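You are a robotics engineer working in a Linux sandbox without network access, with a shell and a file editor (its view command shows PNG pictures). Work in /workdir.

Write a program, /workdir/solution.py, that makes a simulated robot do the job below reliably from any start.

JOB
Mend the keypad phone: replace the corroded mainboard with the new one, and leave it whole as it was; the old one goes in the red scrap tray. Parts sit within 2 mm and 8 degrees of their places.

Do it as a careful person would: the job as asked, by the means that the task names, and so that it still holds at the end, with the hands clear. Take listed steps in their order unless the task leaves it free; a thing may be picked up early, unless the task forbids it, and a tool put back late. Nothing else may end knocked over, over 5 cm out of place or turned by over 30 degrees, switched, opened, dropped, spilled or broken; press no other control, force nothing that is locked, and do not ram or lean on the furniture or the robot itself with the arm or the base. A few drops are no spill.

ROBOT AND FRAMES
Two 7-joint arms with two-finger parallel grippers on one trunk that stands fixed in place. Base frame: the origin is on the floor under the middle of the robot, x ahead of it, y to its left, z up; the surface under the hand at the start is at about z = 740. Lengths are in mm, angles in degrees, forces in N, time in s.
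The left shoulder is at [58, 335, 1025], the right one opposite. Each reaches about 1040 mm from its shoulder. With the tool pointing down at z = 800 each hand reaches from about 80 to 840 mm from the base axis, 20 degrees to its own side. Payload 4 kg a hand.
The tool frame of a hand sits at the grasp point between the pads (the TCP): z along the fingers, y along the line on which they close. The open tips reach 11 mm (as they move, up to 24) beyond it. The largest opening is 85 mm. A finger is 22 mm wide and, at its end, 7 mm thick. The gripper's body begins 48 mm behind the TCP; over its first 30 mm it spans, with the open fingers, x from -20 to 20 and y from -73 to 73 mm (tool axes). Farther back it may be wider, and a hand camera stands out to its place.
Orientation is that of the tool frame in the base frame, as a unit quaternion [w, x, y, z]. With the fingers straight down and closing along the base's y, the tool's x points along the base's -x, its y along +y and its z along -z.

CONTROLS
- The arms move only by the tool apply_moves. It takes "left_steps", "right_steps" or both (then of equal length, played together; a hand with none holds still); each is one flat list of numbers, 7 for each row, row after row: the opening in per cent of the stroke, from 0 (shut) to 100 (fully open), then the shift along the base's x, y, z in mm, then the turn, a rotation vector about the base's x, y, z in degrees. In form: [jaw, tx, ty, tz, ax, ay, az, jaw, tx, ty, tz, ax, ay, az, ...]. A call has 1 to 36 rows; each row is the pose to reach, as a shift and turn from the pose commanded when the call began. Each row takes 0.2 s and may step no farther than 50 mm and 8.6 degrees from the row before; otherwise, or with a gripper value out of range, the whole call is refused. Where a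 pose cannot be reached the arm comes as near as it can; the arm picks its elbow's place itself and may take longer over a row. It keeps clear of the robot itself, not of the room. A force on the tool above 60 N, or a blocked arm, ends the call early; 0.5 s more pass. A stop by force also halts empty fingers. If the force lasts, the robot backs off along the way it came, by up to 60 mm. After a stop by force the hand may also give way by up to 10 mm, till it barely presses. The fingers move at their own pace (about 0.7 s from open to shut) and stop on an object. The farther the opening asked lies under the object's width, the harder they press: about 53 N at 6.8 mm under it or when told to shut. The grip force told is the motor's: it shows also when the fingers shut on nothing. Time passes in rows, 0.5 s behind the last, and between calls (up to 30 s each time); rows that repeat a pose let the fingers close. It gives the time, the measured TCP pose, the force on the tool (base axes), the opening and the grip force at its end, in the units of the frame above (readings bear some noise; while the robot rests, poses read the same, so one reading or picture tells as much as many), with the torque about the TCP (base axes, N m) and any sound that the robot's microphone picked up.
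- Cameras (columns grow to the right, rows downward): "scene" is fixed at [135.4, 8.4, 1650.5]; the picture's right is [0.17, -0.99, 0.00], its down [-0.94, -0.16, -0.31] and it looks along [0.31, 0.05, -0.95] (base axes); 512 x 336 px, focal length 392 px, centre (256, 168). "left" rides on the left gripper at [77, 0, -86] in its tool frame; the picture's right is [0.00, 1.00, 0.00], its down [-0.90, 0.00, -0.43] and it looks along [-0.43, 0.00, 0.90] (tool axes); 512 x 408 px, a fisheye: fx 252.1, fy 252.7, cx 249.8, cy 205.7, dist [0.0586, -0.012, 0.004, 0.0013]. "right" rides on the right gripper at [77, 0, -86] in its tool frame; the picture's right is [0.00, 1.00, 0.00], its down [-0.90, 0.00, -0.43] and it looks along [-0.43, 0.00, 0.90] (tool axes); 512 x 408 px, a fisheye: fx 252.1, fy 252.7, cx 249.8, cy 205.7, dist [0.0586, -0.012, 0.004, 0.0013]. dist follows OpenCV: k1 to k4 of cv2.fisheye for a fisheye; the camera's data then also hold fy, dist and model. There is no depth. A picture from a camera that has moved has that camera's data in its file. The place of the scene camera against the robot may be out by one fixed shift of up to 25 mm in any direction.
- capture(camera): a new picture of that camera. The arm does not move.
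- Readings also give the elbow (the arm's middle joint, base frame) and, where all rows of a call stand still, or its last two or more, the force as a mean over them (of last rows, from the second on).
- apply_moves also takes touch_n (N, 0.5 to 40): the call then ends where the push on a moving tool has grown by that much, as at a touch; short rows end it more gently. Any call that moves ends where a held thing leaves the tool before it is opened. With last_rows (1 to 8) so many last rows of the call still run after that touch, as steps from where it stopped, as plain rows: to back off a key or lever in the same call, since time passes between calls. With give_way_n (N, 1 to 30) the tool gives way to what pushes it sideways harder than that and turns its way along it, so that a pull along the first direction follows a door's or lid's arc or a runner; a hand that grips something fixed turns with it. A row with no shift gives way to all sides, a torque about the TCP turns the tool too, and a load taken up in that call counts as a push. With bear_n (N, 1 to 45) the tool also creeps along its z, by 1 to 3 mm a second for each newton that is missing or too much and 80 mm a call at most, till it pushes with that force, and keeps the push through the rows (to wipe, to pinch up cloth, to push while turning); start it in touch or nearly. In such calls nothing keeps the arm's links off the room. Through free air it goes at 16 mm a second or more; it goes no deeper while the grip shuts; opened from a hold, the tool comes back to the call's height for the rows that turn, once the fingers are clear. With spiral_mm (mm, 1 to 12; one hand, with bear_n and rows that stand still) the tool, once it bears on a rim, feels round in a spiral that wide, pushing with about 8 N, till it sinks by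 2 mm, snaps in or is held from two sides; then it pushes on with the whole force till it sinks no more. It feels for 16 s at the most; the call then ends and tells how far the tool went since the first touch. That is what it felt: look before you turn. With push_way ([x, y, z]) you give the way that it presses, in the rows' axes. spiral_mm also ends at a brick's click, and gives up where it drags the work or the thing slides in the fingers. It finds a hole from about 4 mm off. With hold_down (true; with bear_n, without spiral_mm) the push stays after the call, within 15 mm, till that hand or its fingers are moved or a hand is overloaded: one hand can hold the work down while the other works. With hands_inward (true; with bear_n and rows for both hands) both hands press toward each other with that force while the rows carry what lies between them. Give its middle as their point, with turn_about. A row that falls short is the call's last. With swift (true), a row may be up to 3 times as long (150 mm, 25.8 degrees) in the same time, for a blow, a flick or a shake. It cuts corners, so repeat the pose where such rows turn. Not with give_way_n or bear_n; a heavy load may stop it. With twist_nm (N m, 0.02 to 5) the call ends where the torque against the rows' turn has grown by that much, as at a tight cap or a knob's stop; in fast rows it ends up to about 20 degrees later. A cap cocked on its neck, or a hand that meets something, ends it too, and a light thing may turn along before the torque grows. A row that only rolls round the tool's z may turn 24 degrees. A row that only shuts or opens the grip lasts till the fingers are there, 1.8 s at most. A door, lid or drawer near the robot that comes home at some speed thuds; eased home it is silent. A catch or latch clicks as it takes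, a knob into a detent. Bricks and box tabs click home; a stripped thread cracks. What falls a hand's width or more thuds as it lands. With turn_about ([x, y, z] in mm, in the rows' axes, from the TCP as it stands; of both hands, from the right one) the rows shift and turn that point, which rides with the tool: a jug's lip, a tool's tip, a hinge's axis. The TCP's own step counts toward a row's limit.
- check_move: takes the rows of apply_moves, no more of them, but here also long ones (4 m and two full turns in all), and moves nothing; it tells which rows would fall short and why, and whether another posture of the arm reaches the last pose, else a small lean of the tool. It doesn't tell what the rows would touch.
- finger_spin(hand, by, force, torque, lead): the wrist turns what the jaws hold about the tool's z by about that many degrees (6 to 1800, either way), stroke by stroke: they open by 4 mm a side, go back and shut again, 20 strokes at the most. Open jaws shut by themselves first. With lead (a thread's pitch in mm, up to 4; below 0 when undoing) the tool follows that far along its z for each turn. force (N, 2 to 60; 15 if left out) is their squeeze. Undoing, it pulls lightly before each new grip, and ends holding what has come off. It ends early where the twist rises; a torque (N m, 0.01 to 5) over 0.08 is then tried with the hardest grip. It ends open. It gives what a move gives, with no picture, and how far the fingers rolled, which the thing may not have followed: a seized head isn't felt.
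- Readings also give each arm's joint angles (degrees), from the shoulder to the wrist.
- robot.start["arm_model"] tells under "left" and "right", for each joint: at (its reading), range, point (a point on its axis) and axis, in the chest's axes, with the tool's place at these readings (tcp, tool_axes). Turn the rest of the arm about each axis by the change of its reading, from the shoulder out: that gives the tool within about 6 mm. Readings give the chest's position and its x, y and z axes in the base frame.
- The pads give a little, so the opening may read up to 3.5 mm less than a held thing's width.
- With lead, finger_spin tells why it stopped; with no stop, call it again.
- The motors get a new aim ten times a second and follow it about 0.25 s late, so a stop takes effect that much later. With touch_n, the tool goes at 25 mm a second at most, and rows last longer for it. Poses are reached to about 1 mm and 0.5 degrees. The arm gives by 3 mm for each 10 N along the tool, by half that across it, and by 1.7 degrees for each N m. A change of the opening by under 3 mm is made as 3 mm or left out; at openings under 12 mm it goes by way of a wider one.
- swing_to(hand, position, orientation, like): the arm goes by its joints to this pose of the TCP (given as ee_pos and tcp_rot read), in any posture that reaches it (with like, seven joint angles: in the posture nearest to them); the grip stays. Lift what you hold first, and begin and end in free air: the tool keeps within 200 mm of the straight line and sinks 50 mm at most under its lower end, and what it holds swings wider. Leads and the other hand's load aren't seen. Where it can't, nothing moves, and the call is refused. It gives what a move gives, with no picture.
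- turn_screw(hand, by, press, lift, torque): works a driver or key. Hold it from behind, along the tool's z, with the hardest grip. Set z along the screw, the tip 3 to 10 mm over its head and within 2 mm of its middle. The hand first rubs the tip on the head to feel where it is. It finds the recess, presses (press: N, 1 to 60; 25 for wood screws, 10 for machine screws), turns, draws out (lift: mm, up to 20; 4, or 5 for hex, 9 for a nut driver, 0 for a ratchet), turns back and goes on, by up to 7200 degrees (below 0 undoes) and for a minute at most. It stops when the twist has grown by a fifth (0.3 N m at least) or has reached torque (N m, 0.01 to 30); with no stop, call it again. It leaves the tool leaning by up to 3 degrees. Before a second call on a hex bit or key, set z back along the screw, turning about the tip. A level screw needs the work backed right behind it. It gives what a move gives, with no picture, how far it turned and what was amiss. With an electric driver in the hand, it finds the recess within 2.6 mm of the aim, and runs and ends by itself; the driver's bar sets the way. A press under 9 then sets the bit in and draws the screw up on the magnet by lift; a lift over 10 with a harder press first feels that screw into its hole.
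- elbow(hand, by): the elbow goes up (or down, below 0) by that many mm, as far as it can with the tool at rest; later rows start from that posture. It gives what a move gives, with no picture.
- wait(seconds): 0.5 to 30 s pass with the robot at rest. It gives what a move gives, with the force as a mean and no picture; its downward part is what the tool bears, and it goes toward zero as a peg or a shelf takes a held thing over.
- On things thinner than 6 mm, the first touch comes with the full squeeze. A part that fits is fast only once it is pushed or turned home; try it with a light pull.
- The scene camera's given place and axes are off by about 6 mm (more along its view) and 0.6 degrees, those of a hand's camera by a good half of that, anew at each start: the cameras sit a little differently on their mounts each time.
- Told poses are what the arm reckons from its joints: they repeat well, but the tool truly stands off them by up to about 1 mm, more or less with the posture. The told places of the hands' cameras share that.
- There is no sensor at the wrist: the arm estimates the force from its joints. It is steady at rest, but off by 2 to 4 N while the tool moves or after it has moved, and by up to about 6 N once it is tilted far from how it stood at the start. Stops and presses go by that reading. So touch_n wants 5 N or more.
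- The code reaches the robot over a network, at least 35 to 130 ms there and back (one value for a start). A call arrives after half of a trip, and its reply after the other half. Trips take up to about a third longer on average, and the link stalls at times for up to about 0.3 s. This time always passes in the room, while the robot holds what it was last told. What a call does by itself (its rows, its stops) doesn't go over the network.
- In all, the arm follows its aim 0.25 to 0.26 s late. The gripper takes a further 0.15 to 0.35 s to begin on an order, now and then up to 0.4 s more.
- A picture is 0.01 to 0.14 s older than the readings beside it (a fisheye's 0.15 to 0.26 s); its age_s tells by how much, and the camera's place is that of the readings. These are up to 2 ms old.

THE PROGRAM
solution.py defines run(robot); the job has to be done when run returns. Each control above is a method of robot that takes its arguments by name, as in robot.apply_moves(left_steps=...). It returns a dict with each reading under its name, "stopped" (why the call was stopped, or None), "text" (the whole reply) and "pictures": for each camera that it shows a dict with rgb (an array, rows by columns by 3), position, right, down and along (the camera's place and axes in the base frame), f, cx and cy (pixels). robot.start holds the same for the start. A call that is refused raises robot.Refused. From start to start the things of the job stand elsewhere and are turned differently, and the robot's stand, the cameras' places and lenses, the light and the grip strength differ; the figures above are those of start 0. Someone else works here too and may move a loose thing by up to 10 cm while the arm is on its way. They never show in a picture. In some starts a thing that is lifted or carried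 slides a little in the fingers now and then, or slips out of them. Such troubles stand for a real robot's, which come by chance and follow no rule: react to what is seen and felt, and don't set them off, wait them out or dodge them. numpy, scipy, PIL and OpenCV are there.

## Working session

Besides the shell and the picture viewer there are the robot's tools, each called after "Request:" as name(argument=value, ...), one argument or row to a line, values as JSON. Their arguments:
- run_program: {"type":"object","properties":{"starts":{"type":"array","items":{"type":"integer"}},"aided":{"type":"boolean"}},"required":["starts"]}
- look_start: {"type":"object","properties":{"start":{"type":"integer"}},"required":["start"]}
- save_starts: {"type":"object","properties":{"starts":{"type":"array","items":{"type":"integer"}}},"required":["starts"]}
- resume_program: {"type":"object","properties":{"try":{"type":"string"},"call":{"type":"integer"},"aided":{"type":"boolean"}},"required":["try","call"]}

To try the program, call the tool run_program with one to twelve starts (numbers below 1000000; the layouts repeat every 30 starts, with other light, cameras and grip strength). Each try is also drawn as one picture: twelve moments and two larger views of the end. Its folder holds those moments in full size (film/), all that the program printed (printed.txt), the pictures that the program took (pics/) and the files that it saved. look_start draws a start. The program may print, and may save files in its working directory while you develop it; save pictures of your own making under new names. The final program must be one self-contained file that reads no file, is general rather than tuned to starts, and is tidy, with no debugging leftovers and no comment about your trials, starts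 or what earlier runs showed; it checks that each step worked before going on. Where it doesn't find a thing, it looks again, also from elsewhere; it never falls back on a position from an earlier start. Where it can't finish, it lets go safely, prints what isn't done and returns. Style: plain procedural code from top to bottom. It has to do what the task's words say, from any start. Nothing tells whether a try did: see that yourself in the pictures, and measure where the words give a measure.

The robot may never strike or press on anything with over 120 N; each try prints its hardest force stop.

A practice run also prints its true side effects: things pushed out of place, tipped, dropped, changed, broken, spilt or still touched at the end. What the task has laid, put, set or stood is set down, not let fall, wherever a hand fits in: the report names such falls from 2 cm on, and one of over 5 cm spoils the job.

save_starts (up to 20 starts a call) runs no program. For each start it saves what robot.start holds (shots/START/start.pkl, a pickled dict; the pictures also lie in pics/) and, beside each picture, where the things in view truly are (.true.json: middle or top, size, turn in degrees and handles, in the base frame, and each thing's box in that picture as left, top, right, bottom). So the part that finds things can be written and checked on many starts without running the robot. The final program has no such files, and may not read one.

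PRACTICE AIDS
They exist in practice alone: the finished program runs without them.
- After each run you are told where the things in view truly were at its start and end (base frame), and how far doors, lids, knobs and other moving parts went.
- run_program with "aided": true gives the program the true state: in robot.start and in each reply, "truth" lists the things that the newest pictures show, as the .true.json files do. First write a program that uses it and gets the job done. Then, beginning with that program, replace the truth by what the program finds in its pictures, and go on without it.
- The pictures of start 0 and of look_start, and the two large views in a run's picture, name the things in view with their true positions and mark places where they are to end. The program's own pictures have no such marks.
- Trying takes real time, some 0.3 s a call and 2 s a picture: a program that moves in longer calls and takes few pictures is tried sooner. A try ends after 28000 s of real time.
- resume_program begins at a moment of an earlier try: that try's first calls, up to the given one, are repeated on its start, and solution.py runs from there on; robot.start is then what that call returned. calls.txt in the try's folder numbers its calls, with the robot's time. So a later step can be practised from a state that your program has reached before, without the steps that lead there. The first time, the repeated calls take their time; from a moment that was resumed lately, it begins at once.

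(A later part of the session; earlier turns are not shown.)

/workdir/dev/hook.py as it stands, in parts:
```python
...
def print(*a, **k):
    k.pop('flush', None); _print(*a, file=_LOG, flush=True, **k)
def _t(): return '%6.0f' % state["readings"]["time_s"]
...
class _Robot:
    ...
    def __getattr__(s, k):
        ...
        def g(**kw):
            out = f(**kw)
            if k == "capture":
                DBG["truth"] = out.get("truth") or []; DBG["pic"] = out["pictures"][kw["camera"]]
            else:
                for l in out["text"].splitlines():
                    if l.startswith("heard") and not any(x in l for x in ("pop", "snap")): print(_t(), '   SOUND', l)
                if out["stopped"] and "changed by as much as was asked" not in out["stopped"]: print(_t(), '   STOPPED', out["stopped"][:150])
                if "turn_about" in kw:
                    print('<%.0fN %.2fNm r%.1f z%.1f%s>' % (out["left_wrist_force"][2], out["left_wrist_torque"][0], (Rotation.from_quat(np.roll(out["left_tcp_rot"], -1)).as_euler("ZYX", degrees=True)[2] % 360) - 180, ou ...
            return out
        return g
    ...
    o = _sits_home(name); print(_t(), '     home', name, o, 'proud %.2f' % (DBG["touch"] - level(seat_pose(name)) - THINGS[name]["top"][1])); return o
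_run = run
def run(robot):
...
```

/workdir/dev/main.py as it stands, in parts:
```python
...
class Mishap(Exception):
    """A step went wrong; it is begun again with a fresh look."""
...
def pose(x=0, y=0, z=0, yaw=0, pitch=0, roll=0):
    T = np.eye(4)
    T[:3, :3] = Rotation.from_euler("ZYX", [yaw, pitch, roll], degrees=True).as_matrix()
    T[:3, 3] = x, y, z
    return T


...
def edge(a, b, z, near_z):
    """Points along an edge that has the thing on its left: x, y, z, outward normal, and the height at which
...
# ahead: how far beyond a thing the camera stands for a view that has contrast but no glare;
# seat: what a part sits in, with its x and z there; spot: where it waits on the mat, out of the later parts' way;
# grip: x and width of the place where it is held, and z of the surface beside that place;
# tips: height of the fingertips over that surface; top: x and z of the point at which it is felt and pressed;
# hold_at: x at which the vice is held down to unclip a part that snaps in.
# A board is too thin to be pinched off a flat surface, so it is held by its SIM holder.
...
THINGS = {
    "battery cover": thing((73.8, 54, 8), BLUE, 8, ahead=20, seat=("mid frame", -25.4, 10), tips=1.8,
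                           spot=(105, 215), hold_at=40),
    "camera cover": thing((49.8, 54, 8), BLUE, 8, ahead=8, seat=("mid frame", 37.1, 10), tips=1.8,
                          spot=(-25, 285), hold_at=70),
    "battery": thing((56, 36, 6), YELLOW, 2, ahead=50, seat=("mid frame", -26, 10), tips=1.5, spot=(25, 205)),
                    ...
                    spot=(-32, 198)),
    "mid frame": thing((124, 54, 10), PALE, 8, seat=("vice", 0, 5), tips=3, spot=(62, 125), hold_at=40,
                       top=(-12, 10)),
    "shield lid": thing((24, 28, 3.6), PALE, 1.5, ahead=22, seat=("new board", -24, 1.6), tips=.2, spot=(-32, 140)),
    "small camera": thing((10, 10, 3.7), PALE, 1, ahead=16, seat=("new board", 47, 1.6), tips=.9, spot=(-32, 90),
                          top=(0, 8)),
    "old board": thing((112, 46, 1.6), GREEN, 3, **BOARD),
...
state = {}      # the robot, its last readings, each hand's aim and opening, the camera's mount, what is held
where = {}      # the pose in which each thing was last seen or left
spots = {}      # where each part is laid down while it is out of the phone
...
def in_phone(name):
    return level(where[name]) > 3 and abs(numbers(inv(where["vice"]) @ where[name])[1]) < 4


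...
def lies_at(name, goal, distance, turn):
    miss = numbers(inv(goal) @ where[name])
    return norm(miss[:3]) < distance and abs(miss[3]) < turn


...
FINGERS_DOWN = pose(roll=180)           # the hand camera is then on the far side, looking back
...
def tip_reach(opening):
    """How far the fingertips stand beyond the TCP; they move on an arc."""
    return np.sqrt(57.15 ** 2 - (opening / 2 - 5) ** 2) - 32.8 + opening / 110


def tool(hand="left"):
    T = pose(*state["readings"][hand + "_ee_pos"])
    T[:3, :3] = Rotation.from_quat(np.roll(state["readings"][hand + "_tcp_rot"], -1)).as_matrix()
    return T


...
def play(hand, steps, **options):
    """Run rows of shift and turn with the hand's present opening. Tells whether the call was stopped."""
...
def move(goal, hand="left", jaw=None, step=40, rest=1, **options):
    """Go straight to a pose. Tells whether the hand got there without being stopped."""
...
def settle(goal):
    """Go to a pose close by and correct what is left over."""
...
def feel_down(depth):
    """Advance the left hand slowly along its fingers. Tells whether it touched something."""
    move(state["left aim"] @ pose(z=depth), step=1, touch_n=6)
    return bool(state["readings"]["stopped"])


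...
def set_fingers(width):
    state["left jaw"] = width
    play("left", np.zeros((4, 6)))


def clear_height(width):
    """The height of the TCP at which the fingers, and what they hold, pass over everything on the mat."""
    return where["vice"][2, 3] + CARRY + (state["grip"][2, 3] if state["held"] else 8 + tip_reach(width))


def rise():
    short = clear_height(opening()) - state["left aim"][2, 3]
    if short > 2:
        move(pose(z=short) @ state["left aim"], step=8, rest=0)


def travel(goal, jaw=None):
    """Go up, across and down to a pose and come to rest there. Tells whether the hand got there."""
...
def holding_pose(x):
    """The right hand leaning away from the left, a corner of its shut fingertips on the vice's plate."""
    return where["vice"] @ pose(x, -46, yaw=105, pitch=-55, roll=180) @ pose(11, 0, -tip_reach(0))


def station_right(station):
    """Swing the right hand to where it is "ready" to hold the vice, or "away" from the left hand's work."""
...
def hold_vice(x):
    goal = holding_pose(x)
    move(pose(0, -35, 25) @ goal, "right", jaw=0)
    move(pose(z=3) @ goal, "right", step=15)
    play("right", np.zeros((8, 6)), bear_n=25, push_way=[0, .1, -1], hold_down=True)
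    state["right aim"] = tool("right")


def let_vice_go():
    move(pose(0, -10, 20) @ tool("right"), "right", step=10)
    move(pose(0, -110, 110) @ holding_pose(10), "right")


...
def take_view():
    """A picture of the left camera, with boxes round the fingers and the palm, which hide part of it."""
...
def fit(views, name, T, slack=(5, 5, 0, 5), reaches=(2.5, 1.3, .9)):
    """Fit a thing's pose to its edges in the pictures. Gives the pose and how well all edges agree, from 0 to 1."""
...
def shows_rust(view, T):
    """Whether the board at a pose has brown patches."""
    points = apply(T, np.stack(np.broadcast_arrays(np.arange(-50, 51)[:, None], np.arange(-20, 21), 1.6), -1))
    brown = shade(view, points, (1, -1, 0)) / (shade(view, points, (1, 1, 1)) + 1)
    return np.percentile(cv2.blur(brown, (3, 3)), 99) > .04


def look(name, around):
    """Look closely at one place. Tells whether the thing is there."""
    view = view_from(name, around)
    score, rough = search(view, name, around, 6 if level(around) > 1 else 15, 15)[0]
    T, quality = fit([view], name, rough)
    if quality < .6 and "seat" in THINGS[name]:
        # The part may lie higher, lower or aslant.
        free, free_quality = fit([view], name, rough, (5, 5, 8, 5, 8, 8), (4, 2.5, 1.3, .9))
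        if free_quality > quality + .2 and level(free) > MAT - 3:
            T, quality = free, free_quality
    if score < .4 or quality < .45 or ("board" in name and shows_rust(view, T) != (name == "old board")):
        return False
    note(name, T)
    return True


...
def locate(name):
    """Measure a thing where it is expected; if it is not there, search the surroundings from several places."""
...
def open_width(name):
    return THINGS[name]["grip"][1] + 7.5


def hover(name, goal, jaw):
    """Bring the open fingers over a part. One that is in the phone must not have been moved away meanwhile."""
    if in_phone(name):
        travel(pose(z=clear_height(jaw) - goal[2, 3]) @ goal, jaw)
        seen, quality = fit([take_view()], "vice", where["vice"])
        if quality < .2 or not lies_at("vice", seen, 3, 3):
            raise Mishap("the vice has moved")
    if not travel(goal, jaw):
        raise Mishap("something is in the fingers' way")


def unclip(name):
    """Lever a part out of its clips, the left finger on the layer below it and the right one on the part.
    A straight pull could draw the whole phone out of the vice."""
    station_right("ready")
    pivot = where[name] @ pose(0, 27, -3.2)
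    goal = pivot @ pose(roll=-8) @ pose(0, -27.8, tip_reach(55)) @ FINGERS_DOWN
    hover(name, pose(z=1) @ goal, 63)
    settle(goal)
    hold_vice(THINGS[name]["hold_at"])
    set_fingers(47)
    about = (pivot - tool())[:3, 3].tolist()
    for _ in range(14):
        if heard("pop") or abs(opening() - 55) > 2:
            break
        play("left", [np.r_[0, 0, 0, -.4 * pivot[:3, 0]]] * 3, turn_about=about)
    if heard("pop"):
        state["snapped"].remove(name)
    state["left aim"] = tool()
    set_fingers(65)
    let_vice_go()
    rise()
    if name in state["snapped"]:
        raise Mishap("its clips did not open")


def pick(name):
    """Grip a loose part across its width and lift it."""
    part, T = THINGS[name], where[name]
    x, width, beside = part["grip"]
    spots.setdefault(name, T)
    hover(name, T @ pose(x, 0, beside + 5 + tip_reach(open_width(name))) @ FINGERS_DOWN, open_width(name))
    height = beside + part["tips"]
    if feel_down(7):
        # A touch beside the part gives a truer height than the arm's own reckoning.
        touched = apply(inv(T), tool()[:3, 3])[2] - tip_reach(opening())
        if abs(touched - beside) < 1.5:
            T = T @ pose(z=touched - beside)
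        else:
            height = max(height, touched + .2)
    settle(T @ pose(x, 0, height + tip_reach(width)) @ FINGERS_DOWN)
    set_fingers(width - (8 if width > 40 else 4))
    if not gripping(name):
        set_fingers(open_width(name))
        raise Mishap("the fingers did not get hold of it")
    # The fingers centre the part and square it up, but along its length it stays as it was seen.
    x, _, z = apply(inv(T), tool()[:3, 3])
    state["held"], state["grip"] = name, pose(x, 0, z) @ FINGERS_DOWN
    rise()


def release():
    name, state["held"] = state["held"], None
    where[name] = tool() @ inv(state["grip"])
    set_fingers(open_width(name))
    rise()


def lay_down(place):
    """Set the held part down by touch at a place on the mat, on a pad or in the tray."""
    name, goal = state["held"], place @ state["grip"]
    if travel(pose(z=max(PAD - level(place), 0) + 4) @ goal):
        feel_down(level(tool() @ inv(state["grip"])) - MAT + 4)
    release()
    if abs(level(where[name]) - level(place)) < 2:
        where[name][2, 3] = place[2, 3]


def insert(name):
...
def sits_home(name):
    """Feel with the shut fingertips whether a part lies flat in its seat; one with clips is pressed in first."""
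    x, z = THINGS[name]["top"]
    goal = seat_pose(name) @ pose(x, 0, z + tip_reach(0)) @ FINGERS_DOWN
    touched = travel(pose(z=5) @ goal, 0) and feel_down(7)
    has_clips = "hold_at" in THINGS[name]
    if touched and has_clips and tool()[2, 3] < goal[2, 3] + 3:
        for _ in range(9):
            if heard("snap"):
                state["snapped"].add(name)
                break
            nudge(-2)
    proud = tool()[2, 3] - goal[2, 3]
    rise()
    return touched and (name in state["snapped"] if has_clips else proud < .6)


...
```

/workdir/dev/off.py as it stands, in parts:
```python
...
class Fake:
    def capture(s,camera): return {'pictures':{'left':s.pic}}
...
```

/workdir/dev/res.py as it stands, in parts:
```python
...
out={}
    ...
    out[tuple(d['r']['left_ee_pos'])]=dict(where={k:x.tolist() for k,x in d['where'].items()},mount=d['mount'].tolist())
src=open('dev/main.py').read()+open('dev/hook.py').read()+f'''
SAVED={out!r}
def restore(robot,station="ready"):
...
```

Request:
run_program(
  starts=[0,1,2,15],
  aided=true,
)

```text
start 0: the program ran to its end; ended at 295 s after 227 calls; force stops 0; side effects: kp vice was pushed out of place; picture: runs/034_start0/film.png
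truly, at the start (base frame, mm): new mainboard middle [485.0, 0.0, 756.0], turned -90.0 degrees; front shell middle [430.0, 115.0, 763.0], turned -90.0 degrees; mid frame middle [430.0, 115.0, 769.0], turned -90.0 degrees; battery cover middle [405.0, 115.0, 777.0], turned -90.0 degrees; camera cover middle [467.0, 115.0, 777.0], turned -90.0 degrees; red scrap tray top [385.0, -120.0, 750.0], turned -90.0 degrees; scrap tray middle [385.0, -120.0, 755.0], turned -90.0 degrees; phone vice middle [430.0, 115.0, 754.0], turned -90.0 degrees; grey work board middle [430.0, 115.0, 747.0], turned -90.0 degrees; keypad phone leaflet middle [722.0, 77.0, 873.0], turned -95.0 degrees
truly, at the end (base frame, mm): new mainboard middle [485.0, 1.0, 756.0], turned -90.0 degrees; small camera middle [540.0, 238.0, 774.0], turned -89.0 degrees; slim battery middle [444.0, 290.0, 749.0], turned -89.0 degrees; ringer middle [398.0, 312.0, 749.0], turned -90.0 degrees; front shell middle [493.0, 238.0, 766.0], turned -90.0 degrees; mid frame middle [493.0, 238.0, 772.0], turned -90.0 degrees; battery cover middle [535.0, 329.0, 750.0], turned -90.0 degrees; camera cover middle [406.0, 400.0, 750.0], turned -90.0 degrees; red scrap tray top [385.0, -120.0, 750.0], turned -90.0 degrees; scrap tray middle [385.0, -120.0, 755.0], turned -90.0 degrees; phone vice middle [493.0, 239.0, 757.0], turned -90.0 degrees; grey work board middle [430.0, 116.0, 747.0], turned -90.0 degrees; keypad phone leaflet middle [722.0, 77.0, 873.0], turned -95.0 degrees
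mid frame, fit the ringer, fit the battery, fit the camera cover, fit the battery cover.
   295 end

start 1: the program ran to its end; ended at 297 s after 235 calls; force stops 0; side effects: none; picture: runs/034_start1/film.png
truly, at the start (base frame, mm): new mainboard middle [435.0, 50.0, 756.0], turned -90.0 degrees; front shell middle [380.0, 165.0, 763.0], turned -90.0 degrees; mid frame middle [380.0, 165.0, 769.0], turned -90.0 degrees; battery cover middle [355.0, 165.0, 777.0], turned -90.0 degrees; camera cover middle [417.0, 165.0, 777.0], turned -90.0 degrees; red scrap tray top [335.0, -70.0, 750.0], turned -90.0 degrees; scrap tray middle [335.0, -70.0, 755.0], turned -90.0 degrees; keypad phone leaflet middle [700.0, 119.0, 873.0], turned -95.0 degrees; phone vice middle [380.0, 165.0, 754.0], turned -90.0 degrees; grey work board middle [380.0, 165.0, 747.0], turned -90.0 degrees
truly, at the end (base frame, mm): new mainboard middle [436.0, 52.0, 756.0], turned -90.0 degrees; front shell middle [383.0, 171.0, 763.0], turned -87.0 degrees; mid frame middle [383.0, 171.0, 769.0], turned -87.0 degrees; battery cover middle [358.0, 170.0, 778.0], turned -88.0 degrees; camera cover middle [421.0, 173.0, 777.0], turned -87.0 degrees; red scrap tray top [337.0, -68.0, 750.0], turned -90.0 degrees; scrap tray middle [337.0, -68.0, 755.0], turned -90.0 degrees; phone vice middle [383.0, 171.0, 754.0], turned -87.0 degrees; grey work board middle [381.0, 167.0, 747.0], turned -90.0 degrees; keypad phone leaflet middle [700.0, 119.0, 873.0], turned -95.0 degrees
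mid frame, fit the ringer, fit the battery, fit the camera cover, fit the battery cover.
   297 end

start 2: the program ran to its end; ended at 359 s after 275 calls; force stops 0; side effects: kp vice was pushed out of place; picture: runs/034_start2/film.png
truly, at the start (base frame, mm): new mainboard middle [485.0, 50.0, 756.0], turned -90.0 degrees; front shell middle [430.0, 165.0, 763.0], turned -90.0 degrees; mid frame middle [430.0, 165.0, 769.0], turned -90.0 degrees; battery cover middle [405.0, 165.0, 777.0], turned -90.0 degrees; camera cover middle [467.0, 165.0, 777.0], turned -90.0 degrees; red scrap tray top [385.0, -70.0, 750.0], turned -90.0 degrees; scrap tray middle [385.0, -70.0, 755.0], turned -90.0 degrees; phone vice middle [430.0, 165.0, 754.0], turned -90.0 degrees; grey work board middle [430.0, 165.0, 747.0], turned -90.0 degrees; keypad phone leaflet middle [725.0, 239.0, 873.0], turned -89.0 degrees
truly, at the end (base frame, mm): new mainboard middle [485.0, 51.0, 755.0], turned -90.0 degrees; small camera middle [539.0, 290.0, 770.0], turned -90.0 degrees; slim battery middle [454.0, 369.0, 748.0], turned -90.0 degrees; ringer middle [398.0, 363.0, 748.0], turned -90.0 degrees; front shell middle [492.0, 290.0, 762.0], turned -90.0 degrees; mid frame middle [492.0, 290.0, 769.0], turned -90.0 degrees; battery cover middle [534.0, 380.0, 750.0], turned -90.0 degrees; camera cover middle [404.0, 450.0, 750.0], turned -90.0 degrees; red scrap tray top [386.0, -69.0, 749.0], turned -90.0 degrees; scrap tray middle [386.0, -69.0, 754.0], turned -90.0 degrees; phone vice middle [492.0, 290.0, 753.0], turned -90.0 degrees; grey work board middle [430.0, 166.0, 747.0], turned -90.0 degrees; keypad phone leaflet middle [725.0, 239.0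, 873.0], turned -89.0 degrees
mid frame, fit the ringer, fit the battery, fit the camera cover, fit the battery cover.
   359 end

start 15: the program ran to its end; ended at 368 s after 280 calls; force stops 0; side effects: kp vice was pushed out of place; picture: runs/034_start15/film.png
truly, at the start (base frame, mm): new mainboard middle [485.0, 50.0, 756.0], turned -90.0 degrees; front shell middle [430.0, 165.0, 763.0], turned -90.0 degrees; mid frame middle [430.0, 165.0, 769.0], turned -90.0 degrees; battery cover middle [405.0, 165.0, 777.0], turned -90.0 degrees; camera cover middle [467.0, 165.0, 777.0], turned -90.0 degrees; red scrap tray top [385.0, -70.0, 750.0], turned -90.0 degrees; scrap tray middle [385.0, -70.0, 755.0], turned -90.0 degrees; phone vice middle [430.0, 165.0, 754.0], turned -90.0 degrees; grey work board middle [430.0, 165.0, 747.0], turned -90.0 degrees; keypad phone leaflet middle [745.0, 227.0, 873.0], turned -88.0 degrees
truly, at the end (base frame, mm): new mainboard middle [485.0, 50.0, 755.0], turned -90.0 degrees; small camera middle [539.0, 290.0, 770.0], turned -90.0 degrees; slim battery middle [456.0, 370.0, 749.0], turned -90.0 degrees; ringer middle [398.0, 363.0, 748.0], turned -90.0 degrees; front shell middle [492.0, 290.0, 762.0], turned -90.0 degrees; mid frame middle [492.0, 290.0, 768.0], turned -90.0 degrees; battery cover middle [536.0, 379.0, 750.0], turned -90.0 degrees; camera cover middle [406.0, 450.0, 750.0], turned -90.0 degrees; red scrap tray top [385.0, -69.0, 750.0], turned -90.0 degrees; scrap tray middle [385.0, -69.0, 755.0], turned -90.0 degrees; phone vice middle [492.0, 290.0, 753.0], turned -90.0 degrees; grey work board middle [430.0, 166.0, 747.0], turned -90.0 degrees; keypad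 phone leaflet middle [745.0, 227.0, 873.0], turned -88.0 degrees
mid frame, fit the ringer, fit the battery, fit the camera cover, fit the battery cover.
   368 end
```

```bash
cd /workdir; cut -c1-330 runs/034_start2/log.txt | head -42; echo; cut -c1-330 runs/034_start1/log.txt | head -16; for s in 0 15; do echo == $s; grep "Nm\|^The" runs/034_start$s/log.txt | cut -c1-330 | head -8; done
```

```text
    26 calibrated q 1.00 [ 0.2  0.7 -0.9 -0.5  0.3  0.2] [430.5 164.3 757.9   0.3   0.    0. ] err   0.5  -0.7 z -0.1 yaw  0.3 tilt 0
    29 v006 look vice          ok s 0.66 q 1.00 d [-0.1  0.1 -0.1] lvl 0.0 err   0.4  -0.6 z -0.1 yaw  0.2 tilt 0
    30 v007 look battery cover ok s 0.94 q 1.00 d [-0.3  0.3  0. ] lvl 15.0 err  -0.3  -0.4 z -0.1 yaw  0.3 tilt 0
<2N 0.23Nm r-7.9 z36.6><0N 0.54Nm r-8.0 z36.6><1N 0.98Nm r-8.1 z36.6>    50    STOPPED stopped in row 3 (left hand): the held thing left the tool; the commanded pose is now the measured one
<3N -0.26Nm r-10.1 z38.1>The battery cover: its clips did not open.
    62 v009 look vice          ok s 0.66 q 1.00 d [0.2 0.5 0.2] lvl 0.0 err   0.6  -0.1 z -0.1 yaw  0.5 tilt 0
    63 v010 look battery cover ok s 0.97 q 1.00 d [ 0.2 -0.1  0.1] lvl 15.0 err   0.2  -0.1 z -0.1 yaw  0.6 tilt 0
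<-0N 0.09Nm r-8.0 z36.5><2N 0.25Nm r-8.4 z37.9 POP>
    85 v012 look vice          ok s 0.65 q 1.00 d [0.1 0.2 0.3] lvl 0.0 err  -0.3  -0.9 z -0.1 yaw  0.8 tilt 0
    87 v013 look battery cover ok s 0.96 q 1.00 d [ 0.2  0.  -0.4] lvl 15.0 err  -0.5  -0.9 z -1.1 yaw  0.5 tilt 0
    99      picked battery cover touch nan grip [ 0.   0.  22.4] tips 1.9 op 53.9 g 37.7 q 1.00
   108      release battery cover lvl -12.9
   113 v015 look battery cover ok s 0.99 q 1.00 d [-0.1 -0.2  0.1] lvl -12.3 err   0.1  -0.9 z -0.4 yaw  0.5 tilt 0
   115 v016 look vice          ok s 0.66 q 1.00 d [ 0.1  0.3 -0.1] lvl 0.0 err  -0.2  -0.5 z -0.1 yaw  0.7 tilt 0
   117 v017 look camera cover  ok s 0.97 q 1.00 d [ 0.2  0.1 -0. ] lvl 15.0 err   0.1  -0.0 z -0.1 yaw  0.7 tilt 0
<-1N 0.07Nm r-8.3 z36.1 POP>
   141 v019 look vice          ok s 0.66 q 1.00 d [0.3 0.6 0.2] lvl 0.0 err   0.1  -0.9 z -0.1 yaw -0.1 tilt 0
   142 v020 look camera cover  ok s 0.97 q 1.00 d [-0.  -0.2 -0. ] lvl 15.0 err   0.4  -0.4 z -0.1 yaw -0.1 tilt 0
   153      picked camera cover touch nan grip [-0.1  0.  22.7] tips 2.2 op 53.9 g 37.8 q 1.00
   153    STOPPED stopped in row 7 (left hand): the held thing left the tool; the commanded pose is now the measured one
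The camera cover: it slipped out of the fingers.
   157 v022 look camera cover  NO s 0.19 q -0.00 d [  1.5 -15.   -0.9  -0.7  -0.1  -3.9] lvl -12.3 err   0.7  16.6 z -1.3 yaw  1.1 tilt 0
The camera cover is not where it was; searching.
   163 v024 look camera cover  ok s 0.98 q 1.00 d [-0.1 -0.7 -1.3] lvl -12.3 err   0.3   0.1 z -0.4 yaw  0.5 tilt 0
   178      picked camera cover touch nan grip [ 0.   0.  22.6] tips 2.1 op 53.9 g 37.4 q 1.00
   187      release camera cover lvl -12.3
   192 v025 look camera cover  ok s 0.99 q 1.00 d [-0.1  0.7  0.3] lvl -12.3 err   0.0   0.0 z -0.4 yaw  0.6 tilt 0
   194 v026 look vice          ok s 0.65 q 1.00 d [-0.1 -0.1  0. ] lvl 0.0 err   0.0  -1.0 z -0.1 yaw -0.1 tilt 0
   196 v027 look battery       ok s 0.99 q 1.00 d [0.4 0.3 0.2] lvl 15.0 err   0.4  -0.2 z -0.1 yaw  0.1 tilt 0
   209      picked battery touch nan grip [ 0.2  0.  25.1] tips 1.9 op 36.0 g 18.5 q 1.00
   209    STOPPED stopped in row 11 (left hand): the held thing left the tool; the commanded pose is now the measured one
The battery: it slipped out of the fingers.
   214 v029 look battery       ok s 0.99 q 1.00 d [ -2.5 -13.6   0.8] lvl -12.3 err   1.2  -0.6 z -0.4 yaw -0.1 tilt 0
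   226      picked battery touch nan grip [ 0.3  0.  24.6] tips 1.4 op 36.0 g 18.4 q 1.00
   234      release battery lvl -12.3
   239 v030 look battery       ok s 0.99 q 1.00 d [-0.1  0.2 -0.6] lvl -12.3 err   0.8   0.1 z -0.4 yaw -0.1 tilt 0
   241 v031 look vice          ok s 0.66 q 1.00 d [0.2 0.3 0. ] lvl 0.0 err   0.2  -0.7 z -0.1 yaw -0.1 tilt 0
   243 v032 look ringer        ok s 0.98 q 1.00 d [ 0.1 -0.1  1.9] lvl 15.0 err   0.3  -0.4 z -0.1 yaw  1.9 tilt 0
   256      picked ringer touch -0.3 grip [ 0.  0. 26.] tips 1.7 op 18.0 g 17.9 q 1.00
   265      release ringer lvl -12.5
   270 v034 look ringer        ok s 0.53 q 1.00 d [-0.  -0.5 -0.1] lvl -12.3 err   0.1  -0.9 z -0.4 yaw  0.4 tilt 0
   273 v035 look vice          ok s 0.66 q 1.00 d [-0.1 -0.2  0. ] lvl 0.0 err   0.1  -1.0 z -0.1 yaw -0.1 tilt 0

    24 calibrated q 1.00 [-1.1  0.3  4.   0.2 -0.1 -0.3] [379.8 164.4 757.9   0.    0.    0. ] err  -0.2  -0.6 z -0.1 yaw  0.0 tilt 0
    29 v006 look vice          ok s 0.66 q 1.00 d [-0.5  0.2 -0.1] lvl 0.0 err  -0.7  -0.4 z -0.1 yaw -0.0 tilt 0
    31 v007 look battery cover ok s 0.95 q 1.00 d [0.1 0.  0. ] lvl 15.0 err  -0.9  -0.3 z -0.1 yaw -0.0 tilt 0
<5N 0.37Nm r-8.1 z36.8><5N -0.51Nm r-10.0 z38.0>The battery cover: its clips did not open.
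    58 v009 look vice          ok s 0.66 q 1.00 d [0.4 0.4 0.2] lvl 0.0 err  -0.3   0.1 z -0.1 yaw  0.2 tilt 0
    60 v010 look battery cover ok s 0.94 q 1.00 d [-0.1 -0.3  0.5] lvl 15.0 err  -0.7  -0.3 z -1.1 yaw -0.3 tilt 0
<2N 0.21Nm r-8.1 z36.1><2N 0.14Nm r-8.5 z36.2><1N 0.02Nm r-8.8 z36.3><1N 0.08Nm r-9.1 z36.4><2N 0.14Nm r-9.6 z36.6><1N 0.20Nm r-9.9 z36.7><1N 0.12Nm r-10.3 z37.1><2N 0.24Nm r-10.8 z37.2><1N 0.17Nm r-11.1 z37.4><1N 0.28Nm r-11.5 z37.5><3N 0.05Nm r-12.2 z37.6><2N 0.04Nm r-12.5 z37.8><1N -0.07Nm r-12.9 z38.0><0N -0.06Nm r-13.2 z38.
   100 v012 look vice          ok s 0.57 q 1.00 d [0.4 0.8 0.4] lvl 0.0 err  -0.9  -0.2 z -0.1 yaw -0.4 tilt 0
   101 v013 look battery cover ok s 0.94 q 1.00 d [-0.1  0.2 -0.7] lvl 15.0 err  -0.4  -0.5 z -1.1 yaw  0.5 tilt 0
<4N 0.10Nm r-8.1 z35.8><3N 0.14Nm r-8.8 z36.2><4N 0.14Nm r-8.9 z36.1><3N 0.11Nm r-9.6 z36.6><2N 0.13Nm r-9.8 z36.8><2N 0.13Nm r-10.3 z36.9><2N 0.18Nm r-10.6 z37.1><2N 0.26Nm r-11.1 z37.0><2N 0.26Nm r-11.4 z37.1><2N 0.31Nm r-11.9 z37.4><2N 0.32Nm r-11.9 z37.4><1N 0.18Nm r-12.6 z37.7><1N 0.18Nm r-13.4 z38.0><1N 0.19Nm r-13.4 z38.0
   140 v015 look vice          ok s 0.64 q 1.00 d [0.7 1.1 0.3] lvl 0.0 err  -0.3  -0.1 z -0.1 yaw -0.1 tilt 0
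   142 v016 look battery cover ok s 0.95 q 1.00 d [-0.1 -0.1 -0.3] lvl 15.0 err  -0.8  -0.7 z -1.1 yaw  0.5 tilt 0
<6N 0.12Nm r-8.6 z38.1><6N 0.09Nm r-8.6 z38.1><6N 0.15Nm r-9.4 z38.4><7N 0.13Nm r-9.4 z38.4><7N 0.09Nm r-10.1 z38.8><7N 0.00Nm r-10.6 z39.1><6N 0.20Nm r-11.0 z39.4><7N 0.10Nm r-11.5 z39.6><6N 0.06Nm r-11.9 z39.8><6N 0.19Nm r-12.3 z40.0><6N 0.24Nm r-12.7 z40.2><6N 0.35Nm r-12.9 z40.0><7N 0.34Nm r-13.3 z40.2><7N 0.19Nm r-13.7 z40.
   181 v018 look vice          ok s 0.65 q 1.00 d [0.3 0.6 0.4] lvl 0.0 err  -1.0  -0.5 z -0.1 yaw  0.3 tilt 0
   182 v019 look battery cover ok s 0.96 q 1.00 d [0.4 0.4 0.4] lvl 15.0 err  -1.1   0.1 z -1.1 yaw  0.3 tilt 0
<4N -0.03Nm r-8.5 z36.3><2N 0.08Nm r-8.6 z36.3><3N 0.06Nm r-9.4 z36.6><2N 0.11Nm r-9.6 z36.7><3N 0.08Nm r-10.4 z37.0><3N 0.10Nm r-10.4 z37.0><4N 0.18Nm r-10.8 z37.2><4N 0.18Nm r-10.8 z37.2><3N 0.16Nm r-11.6 z37.5><3N 0.23Nm r-11.9 z37.6><2N 0.31Nm r-12.4 z37.5><2N 0.13Nm r-13.1 z37.8><3N 0.15Nm r-13.1 z37.8><1N 0.27Nm r-13.8 z38
== 0
<3N 0.58Nm r-7.7 z36.6><3N 0.79Nm r-7.9 z36.6><4N 0.85Nm r-7.9 z36.6><6N 0.36Nm r-9.4 z38.8 POP>
<-0N 0.14Nm r-7.9 z36.0><-1N 0.29Nm r-8.1 z36.2 POP>
<0N 0.38Nm r-7.9 z26.1><-0N 0.40Nm r-8.4 z26.4 POP>
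The vice is not where it was; searching.
The shield lid is not where it was; searching.
The shield lid: the vice has moved.
The shield lid: the vice has moved.
The shield lid: the vice has moved.
== 15
<2N 0.30Nm r-7.8 z36.6><-0N 0.61Nm r-8.0 z36.6><-0N 0.71Nm r-8.1 z36.6 POP>
<2N 0.34Nm r-7.8 z36.7><2N 0.43Nm r-7.9 z36.6><2N 0.65Nm r-8.1 z36.6><0N 0.70Nm r-8.1 z36.6><3N 0.24Nm r-9.8 z38.7 POP>
<0N 0.42Nm r-7.9 z25.2><1N 0.53Nm r-7.9 z25.2><0N 0.99Nm r-8.3 z25.4 POP>
The vice is not where it was; searching.
The shield lid: the fingers did not get hold of it.
The shield lid: the fingers did not get hold of it.
The shield lid: the fingers did not get hold of it.
The shield lid: the fingers did not get hold of it.
```

```bash
cd /workdir; cut -c1-230 runs/034_start2/log.txt | sed -n 43,54p; for s in 0 15; do echo == $s; grep -A4 "look mid frame" runs/034_start$s/log.txt | cut -c1-230 | head -14; done; grep -n "" runs/034_start1/calls.txt | sed -n 14,36p | cut -c1-160
```

```text
   274 v036 look mid frame     ok s 0.95 q 0.85 d [-0.1 -0.1 -0. ] lvl 5.0 err   0.0  -1.1 z -0.1 yaw -0.1 tilt 0
<2N 0.14Nm r-8.1 z26.3><2N 0.13Nm r-8.6 z26.5 POP>
   296 v038 look vice          ok s 0.64 q 1.00 d [0.5 0.5 0.1] lvl 0.0 err   0.6  -0.4 z -0.1 yaw  0.1 tilt 0
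   298 v039 look mid frame     ok s 0.94 q 0.90 d [-0.4  0.2 -0.1] lvl 5.0 err   0.1  -0.4 z -0.1 yaw -0.0 tilt 0
   310      picked mid frame touch nan grip [-0.4  0.  23.4] tips 2.9 op 53.9 g 37.1 q 1.00
   315      release mid frame lvl 4.9
   319 v041 look mid frame     ok s 0.98 q 0.92 d [ 0.4 -0.1  0.3] lvl 4.9 err   0.4  -0.7 z -0.2 yaw  0.5 tilt 0
   321 v042 look vice          NO s 0.09 q 0.00 d [-10.4 -13.9  14.4] lvl 0.0 err -70.5 -137.5 z  0.9 yaw 15.5 tilt 0
The vice is not where it was; searching.
   325 v044 look vice          ok s 0.66 q 1.00 d [ 0.6  2.  -0.5] lvl 0.0 err   0.2  -0.7 z  0.9 yaw  0.6 tilt 0
   326 v045 look shield lid    ok s 0.50 q 0.77 d [ -2.9   0.4  10.9  -0.6 -19.8   1. ] lvl 9.0 no truth
The shield lid: the vice has moved.
== 0
   202 v029 look mid frame     ok s 0.99 q 1.00 d [ 0.1  0.1 -0. ] lvl 5.0 err  -0.0  -0.8 z -0.3 yaw  0.5 tilt 0
<0N 0.38Nm r-7.9 z26.1><-0N 0.40Nm r-8.4 z26.4 POP>
   226 v031 look vice          ok s 0.61 q 1.00 d [0.7 0.6 0.1] lvl 0.0 err   0.5  -0.2 z -0.3 yaw -0.3 tilt 0
   227 v032 look mid frame     ok s 0.99 q 1.00 d [-0.5 -0.2  0. ] lvl 5.0 err   0.1  -0.3 z -0.3 yaw -0.4 tilt 0
   240      picked mid frame touch nan grip [ 0.3  0.  23.7] tips 3.2 op 53.9 g 51.7 q 1.00
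   244      release mid frame lvl 10.5
   248 v034 look mid frame     ok s 0.99 q 1.00 d [ 0. -2.  0.] lvl 10.5 err  -0.1  -0.8 z  4.2 yaw  0.3 tilt 4
   250 v035 look vice          NO s 0.10 q 0.00 d [ -3.5 -13.9  14.4] lvl 0.0 err -64.8 -137.1 z -0.3 yaw 15.1 tilt 4
The vice is not where it was; searching.
   254 v037 look vice          ok s 0.56 q 0.46 d [-0.7  2.1 -0.6] lvl 0.0 err   0.4  -0.9 z -0.3 yaw  0.0 tilt 4
   256 v038 look shield lid    NO s 0.32 q 0.76 d [ -3.8  -1.3  14.3  -0.1 -19.9   2.3] lvl 9.0 no truth
== 15
   208 v029 look mid frame     ok s 0.97 q 0.90 d [-0.2 -0.3 -0. ] lvl 5.0 err  -0.8  -0.4 z -1.1 yaw  0.4 tilt 0
<0N 0.42Nm r-7.9 z25.2><1N 0.53Nm r-7.9 z25.2><0N 0.99Nm r-8.3 z25.4 POP>
   231 v031 look vice          ok s 0.67 q 1.00 d [0.3 0.4 0.2] lvl 0.0 err  -0.3  -0.7 z -1.1 yaw -0.4 tilt 0
   233 v032 look mid frame     ok s 0.96 q 0.91 d [-0.4  0.2  0. ] lvl 5.0 err  -0.8  -0.8 z -1.1 yaw -0.4 tilt 0
   244      picked mid frame touch nan grip [ 0.   0.  23.6] tips 3.1 op 54.0 g 50.7 q 1.00
   249      release mid frame lvl 4.6
   253 v034 look mid frame     ok s 0.99 q 0.94 d [ 0.5 -0.3 -0.1] lvl 4.6 err  -0.1  -0.6 z -1.5 yaw -0.0 tilt 0
   254 v035 look vice          NO s 0.09 q 0.00 d [-10.4  13.9 -14.4] lvl 0.0 err -71.8 -110.0 z -0.1 yaw -13.8 tilt 0
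The vice is not where it was; searching.
   258 v037 look vice          ok s 0.68 q 1.00 d [ 0.2  2.8 -0.5] lvl 0.0 err  -0.0  -0.7 z -0.1 yaw  0.1 tilt 0
   260 v038 look shield lid    ok s 0.45 q 0.89 d [ 1.7 -0.  10.3  0.1  3.6  3.7] lvl 9.0 no truth
14:14 21.3 s apply_moves
15:15 24.5 s apply_moves
16:16 27.2 s apply_moves
17:17 29.1 s apply_moves
18:18 29.1 s capture
19:19 30.6 s apply_moves
20:20 30.6 s capture
21:21 34.8 s swing_to
22:22 36.2 s apply_moves
23:23 36.2 s capture
24:24 37.5 s apply_moves
25:25 39.4 s apply_moves
26:26 40.3 s apply_moves
27:27 41.9 s apply_moves
28:28 43.2 s apply_moves
29:29 45.5 s apply_moves
30:30 47.8 s apply_moves
31:31 48.9 s apply_moves
32:32 50.2 s apply_moves
33:33 53.1 s apply_moves
34:34 54.5 s apply_moves
35:35 56.0 s apply_moves
36:36 57.1 s apply_moves
```

```bash
cd /workdir; python - <<'E'
s=open('dev/main.py').read()
def rep(a,b):
    global s
    assert s.count(a)==1,(a,s.count(a)); s=s.replace(a,b)
def between(a,b,new):
    global s
    i=s.index(a); j=s.index(b,i); s=s[:i]+new+s[j:]
between('def unclip(name):','def pick(name):','''def roll_about(pivot, up):
    """Lift the left hand a little, and its right finger a little more. Tells whether the call was stopped."""
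    stopped = play("left", [np.r_[0, 0, up, -.4 * pivot[:3, 0]]] * 3, turn_about=(pivot - tool())[:3, 3].tolist())
    state["left aim"] = tool()
    return stopped


def lever_frame():
    """Open the frame's clips, the left finger on the shell and the right one lifting the frame's edge.
    A straight pull could draw the whole phone out of the vice."""
    pivot = where["mid frame"] @ pose(0, 27, -5)
    goal = pivot @ pose(roll=-8) @ pose(0, -27.8, tip_reach(55)) @ FINGERS_DOWN
    travel(pose(z=2) @ goal, 63)
    feel_down(6)
    settle(pose(z=tool()[2, 3] - goal[2, 3] + 1.8) @ goal)
    set_fingers(47)
    start = tool()[2, 3]
    for _ in range(14):
        if roll_about(pivot, 0) or tool()[2, 3] > start + 1.8:
            break
    set_fingers(65)
    move(pose(z=6) @ state["left aim"])


def pull_off(name):
    """Pull a gripped part out of its clips, with less force than holds the phone in the vice."""
    start = tool()
    for _ in range(THINGS[name]["pulls"]):
        if roll_about(where[name] @ pose(0, 27), 1) or tool()[2, 3] > start[2, 3] + 2.8:
            break
    if tool()[2, 3] < start[2, 3] + 2.8:
        move(start, step=5)
        release()
        raise Mishap("its clips did not open")
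    state["snapped"].remove(name)
    move(pose(z=10) @ start, step=5)


''')
between('def hover(name, goal, jaw):','def roll_about(','''def hover(name):
    """Bring the open fingers over a part in the phone, and make sure that the vice has not been moved meanwhile."""
    goal = where[name] @ pose(THINGS[name]["grip"][0]) @ FINGERS_DOWN
    travel(pose(z=clear_height(open_width(name)) - goal[2, 3]) @ goal, open_width(name))
    seen, quality = fit([take_view()], "vice", where["vice"])
    if quality < .2 or not lies_at("vice", seen, 3, 3):
        raise Mishap("the vice has moved")


''')
rep('''def pick(name):
    """Grip a loose part across its width and lift it."""''','''def grasp(name):
    """Grip a part across its width."""''')
rep('''    spots.setdefault(name, T)
    hover(name, T @ pose(x, 0, beside + 5 + tip_reach(open_width(name))) @ FINGERS_DOWN, open_width(name))
''','''    if not travel(T @ pose(x, 0, beside + 5 + tip_reach(open_width(name))) @ FINGERS_DOWN, open_width(name)):
        raise Mishap("something is in the fingers' way")
''')
rep('''pose(x, 0, z) @ FINGERS_DOWN
    rise()
''','''pose(x, 0, z) @ FINGERS_DOWN


def pick(name):
    """Lift a part; for one that is clipped in, the right hand holds the vice down."""
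    spots.setdefault(name, where[name])
    if in_phone(name):
        hover(name)
    if name in state["snapped"]:
        hold_vice(THINGS[name]["hold_at"])
        try:
            if name == "mid frame":
                lever_frame()
            grasp(name)
            pull_off(name)
        finally:
            let_vice_go()
    else:
        grasp(name)
    rise()
''')
rep('''    goal = holding_pose(x)
''','''    station_right("ready")
    goal = holding_pose(x)
''')
rep('''            if name in state["snapped"]:
                unclip(name)
                locate(name)
''','')
rep('spot=(105, 215), hold_at=40','spot=(105, 215), hold_at=40, pulls=8')
rep('hold_at=70','hold_at=70, pulls=8')
rep('''hold_at=40,
                       top=(-12, 10)''','''hold_at=40,
                       pulls=4, top=(-12, 10)''')
rep('# hold_at: x at which the vice is held down to unclip a part that snaps in.','# for a part that clips in, hold_at: x at which the vice is held down, and pulls: the most steps of about 3 N.')
open('dev/main.py','w').write(s)
h=open('dev/hook.py').read()
h=h.replace('''if l.startswith("heard") and not any(x in l for x in ("pop", "snap")): print(_t(), '   SOUND', l)''','''if l.startswith("heard"): print('{%s}' % l[6:60].strip(), end='')''')
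h=h.replace("""' POP' * ("pop" in out["text"])), end='\\n' if "pop" in out["text"] else '')""","""''), end='')""")
h=h.replace('''_run = run''','''_lever_frame = lever_frame
def lever_frame():
    _lever_frame(); print(' levered')
_run = run''')
open('dev/hook.py','w').write(h)
E
cat > dev/x4.py <<'E'
def run(robot):
    robot=restore(robot)
    state['snapped']={'mid frame'}
    def who():
        p=robot.capture(camera='right')['truth']; print('  ',{t['name']:(t['foot_top_z'],t['tilt']) for t in p if t['name'] in('front shell','mid frame','phone vice')})
    try: pick('mid frame')
    except Mishap as m: print(m)
    who()
    _print(open('log.txt').read())
E
python dev/res.py dev/x4.py 034_start0:v029 034_start2:v036 034_start15:v029
```

```text
034_start0 v029 time 202.3 call 141
034_start2 v036 time 273.9 call 194
034_start15 v029 time 207.8 call 146
```

```bash
cd /workdir; python - <<'E'
s=open('dev/main.py').read()
a='''    state["left aim"] = tool()
    return stopped


def lever'''
assert a in s
s=s.replace(a,'''    state["left aim"] = tool() if stopped else pose(z=up) @ pivot @ pose(roll=-.4) @ inv(pivot) @ state["left aim"]
    return stopped


def lever''')
open('dev/main.py','w').write(s)
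E
python dev/res.py dev/x4.py 034_start0:v029 034_start2:v036 034_start15:v029
```

```text
034_start0 v029 time 202.3 call 141
034_start2 v036 time 273.9 call 194
034_start15 v029 time 207.8 call 146
```

Request:
resume_program(
  try="034_start0",
  call=141,
  aided=true,
)

```text
start 0: the program ran to its end; ended at 261 s after 45 calls; force stops 0; side effects: kp mid is still touched; picture: runs/035_start0/film.png
truly, at the start (base frame, mm): new mainboard middle [485.0, 0.0, 756.0], turned -90.0 degrees; front shell middle [430.0, 115.0, 763.0], turned -90.0 degrees; mid frame middle [430.0, 115.0, 769.0], turned -90.0 degrees; battery cover middle [405.0, 115.0, 777.0], turned -90.0 degrees; camera cover middle [467.0, 115.0, 777.0], turned -90.0 degrees; red scrap tray top [385.0, -120.0, 750.0], turned -90.0 degrees; scrap tray middle [385.0, -120.0, 755.0], turned -90.0 degrees; phone vice middle [430.0, 115.0, 754.0], turned -90.0 degrees; grey work board middle [430.0, 115.0, 747.0], turned -90.0 degrees; keypad phone leaflet middle [722.0, 77.0, 873.0], turned -95.0 degrees
truly, at the end (base frame, mm): new mainboard middle [486.0, 1.0, 756.0], turned -90.0 degrees; small camera middle [479.0, 119.0, 771.0], turned -89.0 degrees; slim battery middle [444.0, 290.0, 749.0], turned -89.0 degrees; ringer middle [398.0, 312.0, 749.0], turned -90.0 degrees; front shell middle [432.0, 118.0, 763.0], turned -89.0 degrees; mid frame middle [432.0, 118.0, 794.0], turned -89.0 degrees; battery cover middle [535.0, 329.0, 750.0], turned -90.0 degrees; camera cover middle [406.0, 400.0, 750.0], turned -90.0 degrees; corroded mainboard middle [432.0, 118.0, 768.0], turned -89.0 degrees; red scrap tray top [386.0, -119.0, 750.0], turned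 -90.0 degrees; phone vice middle [432.0, 118.0, 754.0], turned -89.0 degrees; grey work board middle [431.0, 116.0, 747.0], turned -90.0 degrees; scrap tray middle [386.0, -119.0, 755.0], turned -90.0 degrees; keypad phone leaflet middle [722.0, 77.0, 873.0], turned -95.0 degrees
<5N 0.52Nm r-7.8 z25.3><4N 0.93Nm r-7.9 z25.3><6N 0.78Nm r-7.9 z25.3>{pop}<5N 0.74Nm r-8.3 z25.5><3N 1.42Nm r-8.5 z25.4><4N 0.83Nm r-9.1 z25.9><4N 1.05Nm r-9.3 z25.9><3N 1.30Nm r-9.6 z26.3><4N 0.76Nm r-9.9 z26.5><1N 1.37Nm r-10.3 z26.6><0N 1.34Nm r-10.6 z26.7><1N 1.07Nm r-10.8 z26.6><2N 1.38Nm r-11.3 z26.7><3N 0.60Nm r-12.6 z27.4> levered
<0N 0.47Nm r0.2 z28.5><0N 0.43Nm r-0.5 z30.0><-1N 0.50Nm r-0.7 z30.5><1N 0.18Nm r-1.6 z33.5>   260      picked mid frame touch nan grip [-0.4  0.  23.5] tips 3.0 op 53.9 g 51.9 q 1.00
   {'front shell': ([758.0, 768.0], 0), 'mid frame': ([788.0, 800.0], 0), 'phone vice': ([746.0, 762.0], 0)}
```

Request:
resume_program(
  try="034_start15",
  call=146,
  aided=true,
)

```text
start 15: the program ran to its end; ended at 267 s after 47 calls; force stops 0; side effects: kp mid is still touched; picture: runs/036_start15/film.png
truly, at the start (base frame, mm): new mainboard middle [485.0, 50.0, 756.0], turned -90.0 degrees; front shell middle [430.0, 165.0, 763.0], turned -90.0 degrees; mid frame middle [430.0, 165.0, 769.0], turned -90.0 degrees; battery cover middle [405.0, 165.0, 777.0], turned -90.0 degrees; camera cover middle [467.0, 165.0, 777.0], turned -90.0 degrees; red scrap tray top [385.0, -70.0, 750.0], turned -90.0 degrees; scrap tray middle [385.0, -70.0, 755.0], turned -90.0 degrees; phone vice middle [430.0, 165.0, 754.0], turned -90.0 degrees; grey work board middle [430.0, 165.0, 747.0], turned -90.0 degrees; keypad phone leaflet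 middle [745.0, 227.0, 873.0], turned -88.0 degrees
truly, at the end (base frame, mm): new mainboard middle [486.0, 51.0, 756.0], turned -90.0 degrees; shield lid middle [408.0, 168.0, 769.0], turned -89.0 degrees; small camera middle [479.0, 169.0, 771.0], turned -89.0 degrees; slim battery middle [456.0, 370.0, 749.0], turned -90.0 degrees; ringer middle [398.0, 363.0, 749.0], turned -90.0 degrees; front shell middle [432.0, 169.0, 763.0], turned -89.0 degrees; mid frame middle [432.0, 169.0, 794.0], turned -89.0 degrees; battery cover middle [536.0, 379.0, 750.0], turned -90.0 degrees; camera cover middle [406.0, 450.0, 750.0], turned -90.0 degrees; corroded mainboard middle [432.0, 168.0, 768.0], turned -89.0 degrees; red scrap tray top [386.0, -69.0, 750.0], turned -90.0 degrees; phone vice middle [432.0, 169.0, 754.0], turned -89.0 degrees; grey work board middle [431.0, 166.0, 747.0], turned -90.0 degrees; scrap tray middle [386.0, -69.0, 755.0], turned -90.0 degrees; keypad phone leaflet middle [745.0, 227.0, 873.0], turned -88.0 degrees
<0N 0.06Nm r-8.1 z25.1><0N 0.21Nm r-8.1 z25.1>{pop}<1N 0.30Nm r-8.4 z25.0><1N 0.71Nm r-8.5 z25.0><1N 1.04Nm r-8.7 z25.1><2N 0.33Nm r-8.9 z25.1><-3N 1.14Nm r-9.3 z25.3><0N 1.12Nm r-9.8 z26.0><0N 1.06Nm r-9.8 z26.0><0N 1.18Nm r-10.2 z26.1><1N 1.13Nm r-10.3 z26.2><-1N 1.14Nm r-10.7 z26.1><-0N 1.20Nm r-11.4 z26.4><1N 1.13Nm r-11.5 z26.4> levered
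<-1N 0.19Nm r-0.3 z29.7><-1N 0.13Nm r-0.7 z30.1><-2N 0.10Nm r-1.0 z31.4><-2N -0.08Nm r-1.5 z33.5>   267      picked mid frame touch nan grip [-0.3  0.  23.8] tips 3.3 op 54.0 g 50.3 q 1.00
   {'front shell': ([758.0, 768.0], 0), 'mid frame': ([788.0, 800.0], 0), 'phone vice': ([746.0, 762.0], 0)}
```

```bash
cd /workdir; python - <<'E'
s=open('dev/main.py').read()
def rep(a,b,n=1):
    global s
    assert s.count(a)==n,(a,s.count(a)); s=s.replace(a,b)
rep('start[2, 3] + 2.8','start[2, 3] + 2.1',2)
rep('if feel_down(7):\n        # A touch','if feel_down(10):\n        # A touch')
rep('travel(pose(z=5) @ goal, 0) and feel_down(7)','travel(pose(z=5) @ goal, 0) and feel_down(10)')
rep('''    if quality < .6 and "seat" in THINGS[name]:
        # The part may lie higher, lower or aslant.''','''    if quality < .6 and "seat" in THINGS[name] and THINGS[name]["size"][0] > 40:
        # A large part's outline also tells whether it lies higher, lower or aslant.''')
rep('''    if score < .4 or quality < .45 or ("board" in name and shows_rust(view, T) != (name == "old board")):
        return False
''','''    if score < THINGS[name].get("least", .4) or quality < .45:
        return False
    if "board" in name and shows_rust(view, T) != (name == "old board"):
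        return False
''')
rep('tips=.2, spot=(-32, 140)),','tips=.2, spot=(-32, 140),\n                        least=.62),')
rep('top=(0, 8)),','top=(0, 8), least=.62),')
rep('# seat: what a part','# least: the lowest score that counts for a part which has look-alikes;\n# seat: what a part')
open('dev/main.py','w').write(s)
E
cat dev/main.py dev/hook.py > solution.py
```

```text
(no output)
```

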